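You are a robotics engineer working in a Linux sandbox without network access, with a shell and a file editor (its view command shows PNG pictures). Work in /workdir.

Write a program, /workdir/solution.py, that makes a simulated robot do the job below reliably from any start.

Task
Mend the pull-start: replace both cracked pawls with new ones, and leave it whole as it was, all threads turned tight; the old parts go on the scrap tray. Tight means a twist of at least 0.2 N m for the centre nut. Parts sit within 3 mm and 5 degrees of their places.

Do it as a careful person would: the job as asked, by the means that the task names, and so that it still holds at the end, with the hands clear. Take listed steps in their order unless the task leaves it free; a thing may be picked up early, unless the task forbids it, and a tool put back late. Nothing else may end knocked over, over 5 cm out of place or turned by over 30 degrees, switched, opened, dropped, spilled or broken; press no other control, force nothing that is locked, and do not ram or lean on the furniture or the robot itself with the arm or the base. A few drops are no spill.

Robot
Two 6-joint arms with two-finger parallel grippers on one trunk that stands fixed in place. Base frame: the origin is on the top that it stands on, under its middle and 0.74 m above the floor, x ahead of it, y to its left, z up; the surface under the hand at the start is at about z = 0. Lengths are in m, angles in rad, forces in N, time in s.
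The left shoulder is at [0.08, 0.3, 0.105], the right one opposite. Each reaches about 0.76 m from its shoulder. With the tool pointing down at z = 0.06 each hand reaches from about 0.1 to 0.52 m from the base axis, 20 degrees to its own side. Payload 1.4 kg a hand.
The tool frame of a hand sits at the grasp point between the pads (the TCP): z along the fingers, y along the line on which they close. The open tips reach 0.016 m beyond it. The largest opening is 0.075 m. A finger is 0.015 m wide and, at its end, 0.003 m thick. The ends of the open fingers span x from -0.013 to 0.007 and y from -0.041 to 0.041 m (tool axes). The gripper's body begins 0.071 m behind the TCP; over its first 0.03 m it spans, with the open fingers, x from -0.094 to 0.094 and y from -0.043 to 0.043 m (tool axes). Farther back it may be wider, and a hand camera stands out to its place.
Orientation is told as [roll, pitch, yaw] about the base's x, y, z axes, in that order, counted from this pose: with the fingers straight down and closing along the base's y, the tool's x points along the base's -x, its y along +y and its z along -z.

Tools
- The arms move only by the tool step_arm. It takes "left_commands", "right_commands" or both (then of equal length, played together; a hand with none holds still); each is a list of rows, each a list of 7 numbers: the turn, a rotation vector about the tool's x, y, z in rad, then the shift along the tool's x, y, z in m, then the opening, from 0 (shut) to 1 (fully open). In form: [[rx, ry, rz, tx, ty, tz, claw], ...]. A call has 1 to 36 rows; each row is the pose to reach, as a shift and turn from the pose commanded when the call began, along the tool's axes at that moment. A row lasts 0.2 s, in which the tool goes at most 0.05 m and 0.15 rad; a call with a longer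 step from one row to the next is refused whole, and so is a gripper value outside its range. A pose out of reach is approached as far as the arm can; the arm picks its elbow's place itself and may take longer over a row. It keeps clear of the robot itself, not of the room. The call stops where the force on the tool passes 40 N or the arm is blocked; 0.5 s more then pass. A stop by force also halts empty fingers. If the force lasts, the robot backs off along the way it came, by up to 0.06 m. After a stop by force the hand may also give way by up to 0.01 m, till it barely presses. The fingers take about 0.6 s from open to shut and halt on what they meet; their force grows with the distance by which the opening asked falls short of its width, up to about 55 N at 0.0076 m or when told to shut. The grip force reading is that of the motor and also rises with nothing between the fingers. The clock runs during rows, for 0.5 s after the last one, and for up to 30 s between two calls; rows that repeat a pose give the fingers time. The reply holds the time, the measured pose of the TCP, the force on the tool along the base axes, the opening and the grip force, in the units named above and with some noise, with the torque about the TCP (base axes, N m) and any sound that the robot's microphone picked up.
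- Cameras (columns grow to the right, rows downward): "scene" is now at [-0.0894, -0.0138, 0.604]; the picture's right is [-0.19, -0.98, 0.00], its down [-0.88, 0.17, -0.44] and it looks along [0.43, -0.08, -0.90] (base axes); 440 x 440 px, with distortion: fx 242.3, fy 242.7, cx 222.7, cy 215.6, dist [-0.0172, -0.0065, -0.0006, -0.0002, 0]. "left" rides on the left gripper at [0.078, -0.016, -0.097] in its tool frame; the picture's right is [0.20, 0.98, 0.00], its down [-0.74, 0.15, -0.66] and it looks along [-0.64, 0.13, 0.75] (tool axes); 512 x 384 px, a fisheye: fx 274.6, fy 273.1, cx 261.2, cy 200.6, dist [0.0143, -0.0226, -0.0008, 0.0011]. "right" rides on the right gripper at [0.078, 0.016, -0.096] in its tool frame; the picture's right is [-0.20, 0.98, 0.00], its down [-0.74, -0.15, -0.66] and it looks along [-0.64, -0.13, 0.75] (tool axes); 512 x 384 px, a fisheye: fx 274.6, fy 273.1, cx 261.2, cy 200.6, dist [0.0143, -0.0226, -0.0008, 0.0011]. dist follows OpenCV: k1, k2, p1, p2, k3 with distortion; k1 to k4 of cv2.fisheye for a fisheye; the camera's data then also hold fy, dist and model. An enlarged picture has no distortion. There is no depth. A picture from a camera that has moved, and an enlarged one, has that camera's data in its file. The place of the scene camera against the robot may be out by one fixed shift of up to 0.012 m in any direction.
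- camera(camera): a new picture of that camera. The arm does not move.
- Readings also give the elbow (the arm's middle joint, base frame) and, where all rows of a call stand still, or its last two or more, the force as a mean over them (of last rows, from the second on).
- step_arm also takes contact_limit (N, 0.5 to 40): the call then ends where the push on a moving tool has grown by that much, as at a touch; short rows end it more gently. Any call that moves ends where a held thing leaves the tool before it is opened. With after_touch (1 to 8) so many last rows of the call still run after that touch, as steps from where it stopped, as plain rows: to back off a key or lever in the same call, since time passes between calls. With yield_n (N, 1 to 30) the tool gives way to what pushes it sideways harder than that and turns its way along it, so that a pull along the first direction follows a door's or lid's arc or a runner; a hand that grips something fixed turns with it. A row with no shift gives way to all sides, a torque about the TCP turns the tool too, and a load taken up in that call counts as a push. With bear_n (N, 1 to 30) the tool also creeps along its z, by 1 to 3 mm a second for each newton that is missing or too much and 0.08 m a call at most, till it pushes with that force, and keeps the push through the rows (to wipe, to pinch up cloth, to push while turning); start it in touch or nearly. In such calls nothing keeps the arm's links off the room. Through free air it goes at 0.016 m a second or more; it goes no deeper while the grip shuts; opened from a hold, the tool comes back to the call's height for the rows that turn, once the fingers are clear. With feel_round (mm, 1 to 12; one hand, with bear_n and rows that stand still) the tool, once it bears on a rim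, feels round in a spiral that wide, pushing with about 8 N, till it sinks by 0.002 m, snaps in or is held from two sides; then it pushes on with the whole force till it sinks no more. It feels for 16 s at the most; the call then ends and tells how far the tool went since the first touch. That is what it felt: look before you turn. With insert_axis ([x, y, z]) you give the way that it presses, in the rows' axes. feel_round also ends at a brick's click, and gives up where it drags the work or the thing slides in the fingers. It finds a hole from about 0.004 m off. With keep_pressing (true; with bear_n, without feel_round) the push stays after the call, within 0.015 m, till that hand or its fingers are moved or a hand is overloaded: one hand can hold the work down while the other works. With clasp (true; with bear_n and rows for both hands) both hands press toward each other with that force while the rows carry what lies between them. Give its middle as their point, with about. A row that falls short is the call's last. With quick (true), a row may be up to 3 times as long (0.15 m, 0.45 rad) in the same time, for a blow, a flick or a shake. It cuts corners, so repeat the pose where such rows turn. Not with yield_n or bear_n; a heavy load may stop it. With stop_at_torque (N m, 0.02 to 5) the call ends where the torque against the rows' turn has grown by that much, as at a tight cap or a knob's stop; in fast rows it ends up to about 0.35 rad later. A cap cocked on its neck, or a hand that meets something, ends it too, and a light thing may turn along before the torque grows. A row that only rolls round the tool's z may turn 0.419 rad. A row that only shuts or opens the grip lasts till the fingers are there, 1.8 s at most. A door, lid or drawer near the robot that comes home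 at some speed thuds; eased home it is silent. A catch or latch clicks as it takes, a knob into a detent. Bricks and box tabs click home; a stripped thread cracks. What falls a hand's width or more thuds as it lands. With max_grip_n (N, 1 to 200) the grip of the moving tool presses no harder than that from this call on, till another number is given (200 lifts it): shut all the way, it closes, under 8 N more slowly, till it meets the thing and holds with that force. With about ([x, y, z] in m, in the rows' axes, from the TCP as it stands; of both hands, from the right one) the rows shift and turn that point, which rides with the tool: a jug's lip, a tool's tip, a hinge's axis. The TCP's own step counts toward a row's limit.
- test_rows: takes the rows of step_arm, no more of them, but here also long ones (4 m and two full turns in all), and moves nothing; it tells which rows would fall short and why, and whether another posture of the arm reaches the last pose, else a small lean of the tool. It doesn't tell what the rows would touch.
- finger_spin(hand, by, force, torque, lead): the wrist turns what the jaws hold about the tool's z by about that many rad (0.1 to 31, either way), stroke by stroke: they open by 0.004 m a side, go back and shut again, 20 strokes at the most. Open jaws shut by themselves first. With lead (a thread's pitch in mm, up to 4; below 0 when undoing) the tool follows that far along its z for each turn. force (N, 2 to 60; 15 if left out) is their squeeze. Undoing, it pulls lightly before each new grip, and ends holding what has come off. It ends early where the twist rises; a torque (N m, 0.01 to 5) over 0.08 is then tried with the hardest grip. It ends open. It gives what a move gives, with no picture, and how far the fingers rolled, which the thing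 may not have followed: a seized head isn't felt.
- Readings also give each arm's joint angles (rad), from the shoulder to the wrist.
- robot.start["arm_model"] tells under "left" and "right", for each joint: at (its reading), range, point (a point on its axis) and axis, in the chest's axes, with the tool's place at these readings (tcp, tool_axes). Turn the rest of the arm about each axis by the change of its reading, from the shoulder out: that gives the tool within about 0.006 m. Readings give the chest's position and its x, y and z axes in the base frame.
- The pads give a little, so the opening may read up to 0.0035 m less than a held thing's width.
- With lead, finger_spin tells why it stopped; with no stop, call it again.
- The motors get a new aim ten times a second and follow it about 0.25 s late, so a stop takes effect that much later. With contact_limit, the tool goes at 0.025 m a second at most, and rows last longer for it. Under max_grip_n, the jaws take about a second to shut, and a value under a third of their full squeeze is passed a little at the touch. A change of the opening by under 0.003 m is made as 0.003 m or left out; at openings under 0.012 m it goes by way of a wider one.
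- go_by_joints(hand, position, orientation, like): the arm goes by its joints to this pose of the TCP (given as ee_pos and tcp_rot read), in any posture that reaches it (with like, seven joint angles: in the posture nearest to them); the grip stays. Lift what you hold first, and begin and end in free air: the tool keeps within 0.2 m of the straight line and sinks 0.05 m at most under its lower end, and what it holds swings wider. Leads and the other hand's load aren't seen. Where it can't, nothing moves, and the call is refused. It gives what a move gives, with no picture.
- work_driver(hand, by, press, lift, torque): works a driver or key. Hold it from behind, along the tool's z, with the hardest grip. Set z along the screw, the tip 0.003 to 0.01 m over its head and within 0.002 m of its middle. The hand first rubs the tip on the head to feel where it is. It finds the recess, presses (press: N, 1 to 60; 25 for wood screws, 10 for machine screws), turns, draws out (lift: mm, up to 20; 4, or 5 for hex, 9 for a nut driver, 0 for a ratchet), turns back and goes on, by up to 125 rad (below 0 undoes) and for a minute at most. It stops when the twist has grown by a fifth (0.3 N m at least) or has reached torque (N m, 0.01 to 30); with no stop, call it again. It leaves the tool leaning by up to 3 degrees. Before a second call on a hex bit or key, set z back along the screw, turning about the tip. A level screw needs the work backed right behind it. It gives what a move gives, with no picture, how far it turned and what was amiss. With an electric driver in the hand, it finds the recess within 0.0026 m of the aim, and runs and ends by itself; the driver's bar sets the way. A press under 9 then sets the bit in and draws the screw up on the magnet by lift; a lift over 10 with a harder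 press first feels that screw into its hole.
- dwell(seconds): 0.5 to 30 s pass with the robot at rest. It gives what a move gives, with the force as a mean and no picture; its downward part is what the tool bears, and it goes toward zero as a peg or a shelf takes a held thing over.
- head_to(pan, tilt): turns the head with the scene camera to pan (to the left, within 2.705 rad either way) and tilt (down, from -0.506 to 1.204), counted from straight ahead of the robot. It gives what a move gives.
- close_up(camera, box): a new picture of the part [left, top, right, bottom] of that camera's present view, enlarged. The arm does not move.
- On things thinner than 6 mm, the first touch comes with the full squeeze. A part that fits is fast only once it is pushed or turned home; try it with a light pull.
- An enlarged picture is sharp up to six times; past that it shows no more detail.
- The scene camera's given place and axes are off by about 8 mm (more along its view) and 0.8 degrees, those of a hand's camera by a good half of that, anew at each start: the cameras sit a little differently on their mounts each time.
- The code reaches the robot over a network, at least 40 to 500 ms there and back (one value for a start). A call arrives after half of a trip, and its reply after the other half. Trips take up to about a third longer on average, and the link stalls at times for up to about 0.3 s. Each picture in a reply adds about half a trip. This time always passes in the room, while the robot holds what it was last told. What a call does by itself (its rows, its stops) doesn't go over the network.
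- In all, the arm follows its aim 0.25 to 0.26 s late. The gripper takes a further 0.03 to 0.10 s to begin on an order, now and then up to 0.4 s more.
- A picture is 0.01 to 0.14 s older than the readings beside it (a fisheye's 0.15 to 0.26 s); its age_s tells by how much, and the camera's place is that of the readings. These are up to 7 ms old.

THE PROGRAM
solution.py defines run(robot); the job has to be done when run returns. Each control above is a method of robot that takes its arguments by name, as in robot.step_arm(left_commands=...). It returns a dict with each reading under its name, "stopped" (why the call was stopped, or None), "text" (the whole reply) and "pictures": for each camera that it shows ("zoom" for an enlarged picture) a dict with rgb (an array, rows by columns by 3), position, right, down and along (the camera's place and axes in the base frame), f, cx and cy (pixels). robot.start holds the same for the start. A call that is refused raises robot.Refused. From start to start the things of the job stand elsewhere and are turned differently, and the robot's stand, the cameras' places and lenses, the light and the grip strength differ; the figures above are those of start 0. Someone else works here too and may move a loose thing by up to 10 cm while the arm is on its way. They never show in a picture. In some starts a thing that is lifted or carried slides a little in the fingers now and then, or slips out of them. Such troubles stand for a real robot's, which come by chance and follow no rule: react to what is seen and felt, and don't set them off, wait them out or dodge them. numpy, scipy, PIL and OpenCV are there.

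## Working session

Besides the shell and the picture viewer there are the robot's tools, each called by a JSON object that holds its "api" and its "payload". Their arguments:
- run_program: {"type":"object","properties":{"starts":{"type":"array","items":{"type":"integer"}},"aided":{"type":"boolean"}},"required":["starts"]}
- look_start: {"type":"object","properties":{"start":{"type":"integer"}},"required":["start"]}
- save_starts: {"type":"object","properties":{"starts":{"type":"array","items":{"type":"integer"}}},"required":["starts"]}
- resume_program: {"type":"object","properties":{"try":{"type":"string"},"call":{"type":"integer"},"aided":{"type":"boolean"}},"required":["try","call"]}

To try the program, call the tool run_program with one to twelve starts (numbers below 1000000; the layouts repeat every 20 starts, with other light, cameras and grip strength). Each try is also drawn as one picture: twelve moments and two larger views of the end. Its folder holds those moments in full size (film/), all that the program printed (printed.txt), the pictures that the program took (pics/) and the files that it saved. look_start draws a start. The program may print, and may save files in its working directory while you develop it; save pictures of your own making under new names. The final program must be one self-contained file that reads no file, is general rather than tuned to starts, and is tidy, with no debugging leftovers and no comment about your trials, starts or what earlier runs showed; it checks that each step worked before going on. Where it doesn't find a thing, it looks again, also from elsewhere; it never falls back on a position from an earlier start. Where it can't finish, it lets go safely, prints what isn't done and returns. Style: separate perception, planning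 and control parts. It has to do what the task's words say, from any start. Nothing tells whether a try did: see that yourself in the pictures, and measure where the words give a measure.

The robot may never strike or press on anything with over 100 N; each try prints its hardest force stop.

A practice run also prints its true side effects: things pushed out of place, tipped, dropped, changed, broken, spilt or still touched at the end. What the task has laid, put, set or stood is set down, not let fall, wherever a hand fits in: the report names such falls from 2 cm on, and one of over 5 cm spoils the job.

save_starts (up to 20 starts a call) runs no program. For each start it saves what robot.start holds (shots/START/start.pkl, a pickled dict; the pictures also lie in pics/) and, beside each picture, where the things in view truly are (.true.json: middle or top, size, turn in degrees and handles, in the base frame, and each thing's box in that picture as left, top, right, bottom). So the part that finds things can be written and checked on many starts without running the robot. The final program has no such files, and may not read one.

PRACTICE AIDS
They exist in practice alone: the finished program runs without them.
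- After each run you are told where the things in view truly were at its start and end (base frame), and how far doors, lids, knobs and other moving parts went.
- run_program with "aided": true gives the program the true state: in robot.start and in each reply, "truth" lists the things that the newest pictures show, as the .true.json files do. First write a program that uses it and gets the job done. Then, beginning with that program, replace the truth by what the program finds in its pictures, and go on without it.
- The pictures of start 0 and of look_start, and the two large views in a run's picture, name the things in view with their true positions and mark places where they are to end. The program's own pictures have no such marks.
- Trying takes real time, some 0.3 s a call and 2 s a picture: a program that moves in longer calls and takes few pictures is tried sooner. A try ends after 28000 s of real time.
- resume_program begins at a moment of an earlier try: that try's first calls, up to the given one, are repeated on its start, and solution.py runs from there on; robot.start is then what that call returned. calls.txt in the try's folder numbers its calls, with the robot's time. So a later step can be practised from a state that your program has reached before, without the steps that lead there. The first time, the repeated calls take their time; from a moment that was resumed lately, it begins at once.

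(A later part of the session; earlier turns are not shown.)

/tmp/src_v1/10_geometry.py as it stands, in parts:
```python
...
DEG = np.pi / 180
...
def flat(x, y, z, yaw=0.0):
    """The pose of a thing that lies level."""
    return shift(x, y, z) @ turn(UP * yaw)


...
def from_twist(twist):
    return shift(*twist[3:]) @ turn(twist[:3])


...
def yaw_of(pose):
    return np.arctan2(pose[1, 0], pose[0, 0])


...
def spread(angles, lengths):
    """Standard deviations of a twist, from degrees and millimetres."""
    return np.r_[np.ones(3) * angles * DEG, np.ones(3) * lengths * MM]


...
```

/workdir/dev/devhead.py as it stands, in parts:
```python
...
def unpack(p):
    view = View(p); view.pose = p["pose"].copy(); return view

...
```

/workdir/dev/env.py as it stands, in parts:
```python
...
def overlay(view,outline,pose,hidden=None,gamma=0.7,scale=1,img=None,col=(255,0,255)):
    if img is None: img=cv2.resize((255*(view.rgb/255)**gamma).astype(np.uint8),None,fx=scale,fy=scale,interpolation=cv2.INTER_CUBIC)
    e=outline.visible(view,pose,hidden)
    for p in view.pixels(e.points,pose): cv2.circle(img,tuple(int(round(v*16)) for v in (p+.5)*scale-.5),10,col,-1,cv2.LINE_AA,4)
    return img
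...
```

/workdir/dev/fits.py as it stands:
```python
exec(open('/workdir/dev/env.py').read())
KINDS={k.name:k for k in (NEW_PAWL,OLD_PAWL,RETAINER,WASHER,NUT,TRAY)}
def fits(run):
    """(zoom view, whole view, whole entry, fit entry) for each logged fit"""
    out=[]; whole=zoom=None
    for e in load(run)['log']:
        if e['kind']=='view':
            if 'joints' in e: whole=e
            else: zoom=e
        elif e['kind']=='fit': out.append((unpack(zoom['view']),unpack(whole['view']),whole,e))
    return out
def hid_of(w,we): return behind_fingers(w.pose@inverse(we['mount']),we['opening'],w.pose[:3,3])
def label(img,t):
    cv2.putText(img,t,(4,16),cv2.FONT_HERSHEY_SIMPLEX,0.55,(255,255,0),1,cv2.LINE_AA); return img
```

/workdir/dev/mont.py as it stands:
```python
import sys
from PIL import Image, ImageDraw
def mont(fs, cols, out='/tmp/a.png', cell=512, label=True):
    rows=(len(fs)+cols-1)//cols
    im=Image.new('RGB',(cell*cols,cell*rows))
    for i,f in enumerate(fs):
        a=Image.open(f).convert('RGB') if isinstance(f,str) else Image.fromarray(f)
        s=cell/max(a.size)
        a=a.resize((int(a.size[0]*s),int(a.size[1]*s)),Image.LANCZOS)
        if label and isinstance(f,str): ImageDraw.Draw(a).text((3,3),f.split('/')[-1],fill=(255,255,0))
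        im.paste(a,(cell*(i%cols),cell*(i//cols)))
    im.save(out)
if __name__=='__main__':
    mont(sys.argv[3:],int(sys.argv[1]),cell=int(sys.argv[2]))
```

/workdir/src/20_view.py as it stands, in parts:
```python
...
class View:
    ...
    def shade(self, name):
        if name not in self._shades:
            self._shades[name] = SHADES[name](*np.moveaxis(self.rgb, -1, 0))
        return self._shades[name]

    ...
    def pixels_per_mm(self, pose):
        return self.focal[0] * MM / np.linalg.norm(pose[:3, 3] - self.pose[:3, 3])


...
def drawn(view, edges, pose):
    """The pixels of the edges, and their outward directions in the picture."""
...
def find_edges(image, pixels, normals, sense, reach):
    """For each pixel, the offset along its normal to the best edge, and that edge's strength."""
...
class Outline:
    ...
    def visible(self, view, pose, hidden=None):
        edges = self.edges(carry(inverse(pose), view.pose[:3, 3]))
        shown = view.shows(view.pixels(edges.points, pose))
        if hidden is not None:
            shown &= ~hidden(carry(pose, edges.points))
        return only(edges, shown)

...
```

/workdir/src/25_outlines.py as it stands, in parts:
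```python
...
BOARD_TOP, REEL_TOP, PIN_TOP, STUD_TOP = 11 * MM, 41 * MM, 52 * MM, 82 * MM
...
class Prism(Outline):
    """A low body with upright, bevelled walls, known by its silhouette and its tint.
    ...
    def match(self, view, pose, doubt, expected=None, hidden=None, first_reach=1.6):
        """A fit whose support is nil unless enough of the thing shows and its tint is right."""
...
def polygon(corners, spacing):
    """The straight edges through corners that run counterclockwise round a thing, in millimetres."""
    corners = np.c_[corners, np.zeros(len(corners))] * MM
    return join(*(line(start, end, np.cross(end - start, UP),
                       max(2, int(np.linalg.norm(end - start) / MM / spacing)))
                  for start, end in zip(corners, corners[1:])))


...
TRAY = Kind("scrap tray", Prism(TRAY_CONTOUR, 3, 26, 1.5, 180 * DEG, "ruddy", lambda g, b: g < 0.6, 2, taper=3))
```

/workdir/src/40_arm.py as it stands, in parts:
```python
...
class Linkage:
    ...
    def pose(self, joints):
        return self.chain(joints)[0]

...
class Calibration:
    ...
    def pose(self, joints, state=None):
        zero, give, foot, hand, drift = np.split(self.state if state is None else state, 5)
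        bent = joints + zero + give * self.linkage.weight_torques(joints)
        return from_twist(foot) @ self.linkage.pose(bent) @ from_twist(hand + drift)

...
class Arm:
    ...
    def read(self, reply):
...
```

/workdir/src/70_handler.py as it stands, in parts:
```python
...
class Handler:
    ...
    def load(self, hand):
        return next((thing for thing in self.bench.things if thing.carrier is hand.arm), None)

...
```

```bash
cd /workdir; cat > /tmp/t.py <<'E'
import json,glob
for s in range(20):
    f=glob.glob(f'/workdir/shots/{s}/pics/*scene*.true.json')[0]
    d=json.load(open(f)); d=d['things'] if isinstance(d,dict) and 'things' in d else d
    ax=[t for t in d if t['name']=='centre nut'][0]['centre']
    out=[]
    for t in d:
        if t['name']=='white pawl': out.append(([round((a-b)*1000) for a,b in zip(t['centre'],ax[:2]+[0])],[round(v*1000) for v in t['size']],t['yaw']))
    tr=[t for t in d if t['name']=='scrap tray'][0]
    print(s,ax[:2],out,'tray',[round((a-b)*1000) for a,b in zip(tr['centre'],ax[:2]+[0])],tr['yaw'])
E
python3 /tmp/t.py; python3 - <<'E'
import json,glob
d=json.load(open(glob.glob('/workdir/shots/4/pics/*scene*.true.json')[0]))
print([t for t in (d['things'] if isinstance(d,dict) and 'things' in d else d) if t['name']=='white pawl'])
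E
```

```text
0 [0.265, 0.1] [([-10, -130, 17], [41, 13, 12], 138.0), ([-90, -158, 17], [41, 13, 12], -99.0)] tray [140, -201, 24] -102.0
1 [0.265, 0.1] [([-74, -227, 17], [41, 13, 12], 5.0), ([7, -237, 17], [41, 13, 12], -106.0)] tray [118, -212, 24] 178.0
2 [0.265, 0.15] [([-105, -176, 17], [41, 13, 12], -49.0), ([-99, -223, 17], [41, 13, 12], 176.0)] tray [117, -196, 24] 45.0
3 [0.315, 0.05] [([-7, -229, 17], [41, 13, 12], -21.0), ([-104, -203, 17], [41, 13, 12], 78.0)] tray [96, -197, 24] 95.0
4 [0.315, 0.05] [([-131, -206, 12], [41, 13, 12], -42.0), ([-65, -199, 17], [41, 13, 12], 24.0)] tray [110, -205, 24] -90.0
5 [0.265, 0.05] [([-24, -221, 17], [41, 13, 12], -127.0), ([15, -184, 17], [41, 13, 12], -90.0)] tray [110, -205, 24] -90.0
6 [0.265, 0.1] [([-116, -135, 17], [41, 13, 12], 131.0), ([40, -205, 17], [41, 13, 12], 125.0)] tray [129, -198, 24] -80.0
7 [0.265, 0.1] [([-133, -212, 12], [41, 13, 12], 172.0), ([-86, -173, 17], [41, 13, 12], 10.0)] tray [91, -203, 24] -66.0
8 [0.265, 0.1] [([-117, -227, 17], [41, 13, 12], -46.0), ([-27, -158, 17], [41, 13, 12], 12.0)] tray [98, -194, 24] 142.0
9 [0.315, 0.1] [([-16, -176, 17], [41, 13, 12], -77.0), ([-131, -205, 13], [41, 13, 12], -2.0)] tray [146, -187, 24] -95.0
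10 [0.265, 0.1] [([-46, -237, 17], [41, 13, 12], -40.0), ([9, -163, 17], [41, 13, 12], -105.0)] tray [101, -199, 24] 103.0
11 [0.265, 0.1] [([-114, -199, 17], [41, 13, 12], -76.0), ([-30, -203, 17], [41, 13, 12], -39.0)] tray [146, -218, 24] -106.0
12 [0.315, 0.15] [([-94, -233, 17], [41, 13, 12], 48.0), ([10, -196, 17], [41, 13, 12], 97.0)] tray [110, -205, 24] -90.0
13 [0.265, 0.1] [([-94, -162, 17], [41, 13, 12], -46.0), ([-15, -199, 17], [41, 13, 12], -43.0)] tray [110, -205, 24] -90.0
14 [0.265, 0.1] [([19, -126, 17], [41, 13, 12], 8.0), ([-81, -216, 17], [41, 13, 12], -73.0)] tray [110, -205, 24] -90.0
15 [0.265, 0.1] [([-58, -226, 17], [41, 13, 12], -168.0), ([-144, -133, 6], [41, 13, 12], -63.0)] tray [60, -204, 24] 152.0
16 [0.265, 0.1] [([-61, -175, 17], [41, 13, 12], 26.0), ([-203, -188, 6], [41, 13, 12], -65.0)] tray [110, -205, 24] -90.0
17 [0.315, 0.05] [([-198, -59, 6], [41, 13, 12], 71.0), ([-103, -239, 17], [41, 13, 12], 65.0)] tray [124, -190, 24] -37.0
18 [0.265, 0.15] [([-87, -183, 17], [41, 13, 12], 178.0), ([-96, -146, 17], [41, 13, 12], -160.0)] tray [70, -216, 24] -111.0
19 [0.265, 0.1] [([-100, -158, 17], [41, 13, 12], -32.0), ([-47, -129, 17], [41, 13, 12], -43.0)] tray [110, -205, 24] -90.0
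[{'name': 'white pawl', 'centre': [0.184, -0.156, 0.012], 'size': [0.041, 0.013, 0.012], 'yaw': -42.0, 'tilt': 24, 'foot_top_z': [-0.001, 0.026], 'box': [239, 228, 248, 240]}, {'name': 'white pawl', 'centre': [0.25, -0.149, 0.017], 'size': [0.041, 0.013, 0.012], 'yaw': 24.0, 'tilt': 0, 'foot_top_z': [0.011, 0.023], 'box': [231, 210, 240, 221]}]
```

```bash
cd /workdir; cat > /tmp/t.py <<'E'
exec(open('/workdir/dev/env.py').read())
for run in ('009_start0','009_start2','009_start5','009_start15'):
    log=load(run)['log']; T=[e for e in log if e['kind']=='truth']
    snaps={e['number']:e['call'] for e in log if e['kind']=='snapshot'}
    print(run)
    for tag,call in (('start',3),('s9',snaps[9]),('s10',snaps[10]),('s12',snaps[12]),('s12+70',snaps[12]+70),('end',10**6)):
        e=[t for t in T if t['call']<=call][-1]; tr=e['truth']
        h=[t for t in tr if t['name']=='pull-start']
        if not h: continue
        h=h[0]; print('  ',tag,'H',h['yaw'],[(t['name'][:7],t['yaw']-h['yaw'],round(t['centre'][2]*1000)) for t in tr if ('pawl' in t['name'] or 'washer' in t['name'] or 'nut' in t['name']) and t['centre'][2]>0.04])
E
python3 /tmp/t.py; cat runs/009_start0/printed.txt | tail -5
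```

```text
009_start0
   start H -90.0 [('pawl re', 0.0, 59), ('frictio', 0.0, 68), ('centre ', 0.0, 79), ('cracked', -15.0, 47), ('cracked', 165.0, 47)]
   s9 H -88.0 [('white p', -16.0, 47), ('white p', 164.0, 47)]
   s10 H -88.0 [('white p', -16.0, 47), ('white p', 164.0, 47), ('pawl re', 1.0, 59)]
   s12 H -88.0 [('white p', -16.0, 47), ('white p', 164.0, 47), ('pawl re', 1.0, 59), ('frictio', 9.0, 68), ('centre ', 65.0, 86)]
   s12+70 H -99.0 [('white p', -16.0, 47), ('white p', 164.0, 47), ('pawl re', 1.0, 59), ('frictio', 8.0, 68), ('centre ', 58.0, 79)]
   end H 74.0 [('white p', -16.0, 47), ('white p', -196.0, 47), ('pawl re', 1.0, 59), ('frictio', 8.0, 68), ('centre ', 42.0, 79)]
009_start2
   start H -90.0 [('pawl re', 0.0, 59), ('frictio', 0.0, 68), ('centre ', 0.0, 79), ('cracked', -15.0, 47), ('cracked', 165.0, 47)]
   s9 H -89.0 [('white p', 165.0, 47), ('white p', -16.0, 47)]
   s10 H -89.0 [('white p', 165.0, 47), ('white p', -16.0, 47), ('pawl re', 1.0, 59)]
   s12 H -90.0 [('white p', 165.0, 47), ('white p', -15.0, 47), ('pawl re', 2.0, 59), ('frictio', -6.0, 68), ('centre ', 46.0, 86)]
   s12+70 H -111.0 [('white p', 165.0, 47), ('white p', -15.0, 47), ('pawl re', 2.0, 59), ('frictio', -6.0, 68), ('centre ', 42.0, 79)]
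   end H -103.0 [('white p', 164.0, 47), ('white p', -16.0, 47), ('pawl re', 1.0, 59), ('frictio', -8.0, 68), ('centre ', 24.0, 79)]
009_start5
   start H -90.0 [('pawl re', 0.0, 59), ('frictio', 0.0, 68), ('centre ', 0.0, 79), ('cracked', -15.0, 47), ('cracked', 165.0, 47)]
   s9 H -85.0 [('white p', 164.0, 47), ('white p', -15.0, 47)]
   s10 H -85.0 [('white p', 164.0, 47), ('white p', -15.0, 47), ('pawl re', 8.0, 59)]
   s12 H -86.0 [('white p', 165.0, 47), ('white p', -14.0, 47), ('pawl re', 9.0, 59), ('frictio', -9.0, 68), ('centre ', 62.0, 86)]
   s12+70 H 103.0 [('white p', -196.0, 47), ('white p', -15.0, 47), ('pawl re', 8.0, 59), ('frictio', -9.0, 68), ('centre ', 53.0, 79)]
   end H 124.0 [('white p', -196.0, 47), ('white p', -15.0, 47), ('pawl re', 8.0, 59), ('frictio', -10.0, 68), ('centre ', 40.0, 79)]
009_start15
   start H -90.0 [('pawl re', 0.0, 59), ('frictio', 0.0, 68), ('centre ', 0.0, 79), ('cracked', -15.0, 47), ('cracked', 165.0, 47)]
   s9 H -84.0 [('white p', 165.0, 47), ('white p', -15.0, 47)]
   s10 H -84.0 [('white p', 165.0, 47), ('white p', -15.0, 47), ('pawl re', 4.0, 59)]
   s12 H -84.0 [('white p', 165.0, 47), ('white p', -15.0, 47), ('pawl re', 4.0, 59), ('frictio', -10.0, 68), ('centre ', 70.0, 86)]
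   s12+70 H -104.0 [('white p', 164.0, 47), ('white p', -16.0, 47), ('pawl re', 4.0, 59), ('frictio', -10.0, 68), ('centre ', 60.0, 79)]
   end H -123.0 [('white p', 165.0, 47), ('white p', -15.0, 47), ('pawl re', 4.0, 59), ('frictio', -10.0, 68), ('centre ', 51.0, 79)]
Could not tighten the nut: after several tries, it did not succeed.
Not done: tighten the nut.
```

```bash
cd /workdir; cat > /tmp/t.py <<'E'
exec(open('/workdir/dev/fits.py').read())
ims=[]
for run in ('009_start2','009_start0','009_start9','009_start15'):
    log=load(run)['log']
    for i,e in enumerate(log):
        if e['kind']=='note' and e['text'].startswith('head scrap'):
            v=unpack([x for x in log[:i] if x['kind']=='view'][-1]['view'])
            tw=np.array([float(x) for x in e['text'].split('[')[1].split(']')[0].split()])*spread(1,1)
            ims.append(label(overlay(v,TRAY.outline,from_twist(tw)),run+e['text'][-5:])); break
mont(ims,2)
E
sed -n 1,30p dev/mont.py; python3 /tmp/t.py
```

```text
import sys
from PIL import Image, ImageDraw
def mont(fs, cols, out='/tmp/a.png', cell=512, label=True):
    rows=(len(fs)+cols-1)//cols
    im=Image.new('RGB',(cell*cols,cell*rows))
    for i,f in enumerate(fs):
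        a=Image.open(f).convert('RGB') if isinstance(f,str) else Image.fromarray(f)
        s=cell/max(a.size)
        a=a.resize((int(a.size[0]*s),int(a.size[1]*s)),Image.LANCZOS)
        if label and isinstance(f,str): ImageDraw.Draw(a).text((3,3),f.split('/')[-1],fill=(255,255,0))
        im.paste(a,(cell*(i%cols),cell*(i//cols)))
    im.save(out)
if __name__=='__main__':
    mont(sys.argv[3:],int(sys.argv[1]),cell=int(sys.argv[2]))
```

View /tmp/a.png

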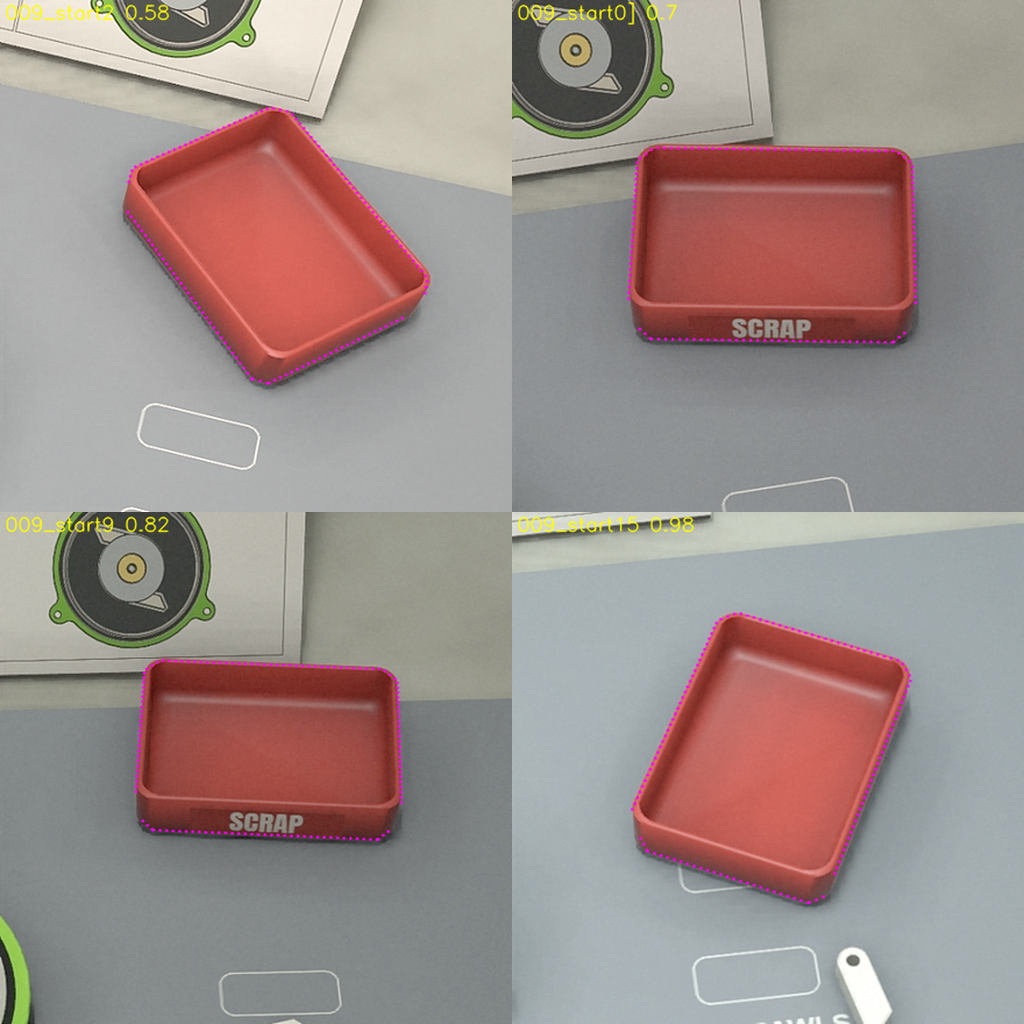

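```bash
cd /workdir; cat > /tmp/t.py <<'E'
exec(open('/workdir/dev/fits.py').read())
for run in ('009_start2','009_start0','009_start9','009_start5'):
    log=load(run)['log']
    for i,e in enumerate(log):
        if e['kind']=='note' and e['text'].startswith('head scrap'):
            v=unpack([x for x in log[:i] if x['kind']=='view'][-1]['view'])
            tw=np.array([float(x) for x in e['text'].split('[')[1].split(']')[0].split()])*spread(1,1)
            p=from_twist(tw); o=TRAY.outline
            ed=o.visible(v,p); px,n=drawn(v,ed,p); off,st=find_edges(v.shade('ruddy'),px,n,ed.sense,4.5)
            foot=ed.points[:,2]<0.01
            print(run,'ppm',round(v.pixels_per_mm(p),2),'foot: strength',np.percentile(st[foot],[10,50,90]),'off',np.percentile(off[foot],[10,50,90]),'top: st',np.percentile(st[~foot],[10,50,90]),'off',np.percentile(off[~foot],[10,50,90]))
            break
E
python3 /tmp/t.py
```

```text
009_start2 ppm 1.75 foot: strength [ 6.8  11.58 13.14] off [0.18 2.46 3.34] top: st [17.59 18.31 18.99] off [0.24 0.62 3.7 ]
009_start0 ppm 1.89 foot: strength [11.16 14.74 17.51] off [0.09 0.37 0.9 ] top: st [ 9.97 18.35 19.25] off [-0.22  0.19  3.47]
009_start9 ppm 1.76 foot: strength [11.92 14.58 16.66] off [0.31 0.67 1.07] top: st [14.44 18.34 19.62] off [-0.33  0.22  1.89]
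009_start5 ppm 1.9 foot: strength [ 9.   11.01 15.38] off [0.14 0.74 2.38] top: st [15.63 16.8  18.7 ] off [0.65 3.39 3.75]
```

```bash
cd /workdir; cat > /tmp/t.py <<'E'
exec(open('/workdir/dev/fits.py').read())
data=[]
for run in ('009_start2','009_start0','009_start9','009_start5','009_start4','009_start15'):
    log=load(run)['log']
    for i,e in enumerate(log):
        if e['kind']=='note' and e['text'].startswith('head scrap'):
            v=unpack([x for x in log[:i] if x['kind']=='view'][-1]['view'])
            tw=np.array([float(x) for x in e['text'].split('[')[1].split(']')[0].split()])*spread(1,1)
            p=from_twist(tw); data.append((v,flat(*p[:2,3],BOARD_TOP,yaw_of(p)),None,0.3)); break
    for z,w,we,f in fits(run):
        if f['name']=='scrap tray': data.append((z,f['pose'],hid_of(w,we),3))
print(len(data))
for a,b,top,taper,c in [(60,45,26,3,7),(61,46,26,3,7),(61,46,26,3,5),(61.5,46.5,26,3,6),(61,46,26,2.5,6),(61,46,26,3.5,6),(61,46,27,3,6),(60.5,45.5,26,3,6),(61,45.5,26,3,6),(60.5,46,26,3,6)]:
    C=polygon([(-a+c,-b),(a-c,-b),(a,-b+c),(a,b-c),(a-c,b),(-a+c,b),(-a,b-c),(-a,-b+c),(-a+c,-b)],3)
    o=Prism(C,3,top,1.5,180*DEG,'ruddy',lambda g,b:g<.6,2,taper=taper)
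    r=[o.match(v,p,spread([.2,.2,10],[5,5,dz]),hidden=h) for v,p,h,dz in data]
    hd=[f for f,d in zip(r,data) if d[2] is None]; hn=[f for f,d in zip(r,data) if d[2] is not None]
    print(a,b,top,taper,c,'head',np.array([f.support for f in hd]),'z',round(np.mean([f.pose[2,3] for f in hd])*1e3,1),'hand min/mean',round(min(f.support for f in hn),2),round(np.mean([f.support for f in hn]),2),'z',round(np.mean([f.pose[2,3] for f in hn])*1e3,1))
E
python3 /tmp/t.py
```

```text
18
60 45 26 3 7 head [0.58 0.9  0.86 0.64 0.67 0.98] z 12.2 hand min/mean 0.7 0.89 z 10.9
61 46 26 3 7 head [0.96 0.79 0.8  0.98 0.96 0.97] z 11.1 hand min/mean 0.75 0.87 z 9.1
61 46 26 3 5 head [0.93 0.76 0.85 0.93 0.9  0.94] z 11.0 hand min/mean 0.68 0.86 z 9.0
61.5 46.5 26 3 6 head [0.93 0.76 0.75 0.89 0.88 0.82] z 10.8 hand min/mean 0.77 0.89 z 8.3
61 46 26 2.5 6 head [0.92 0.79 0.86 0.97 0.95 0.95] z 10.8 hand min/mean 0.76 0.9 z 9.1
61 46 26 3.5 6 head [0.93 0.77 0.8  0.97 0.96 0.95] z 11.3 hand min/mean 0.75 0.87 z 9.2
61 46 27 3 6 head [0.92 0.78 0.78 0.95 0.94 0.95] z 10.7 hand min/mean 0.73 0.89 z 8.0
60.5 45.5 26 3 6 head [0.9  0.95 0.98 0.98 0.97 0.98] z 11.6 hand min/mean 0.75 0.88 z 9.9
61 45.5 26 3 6 head [0.9  0.75 0.8  0.98 0.92 0.98] z 11.4 hand min/mean 0.76 0.88 z 9.5
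60.5 46 26 3 6 head [0.89 0.98 0.98 0.97 0.98 0.96] z 11.3 hand min/mean 0.71 0.87 z 9.6
```

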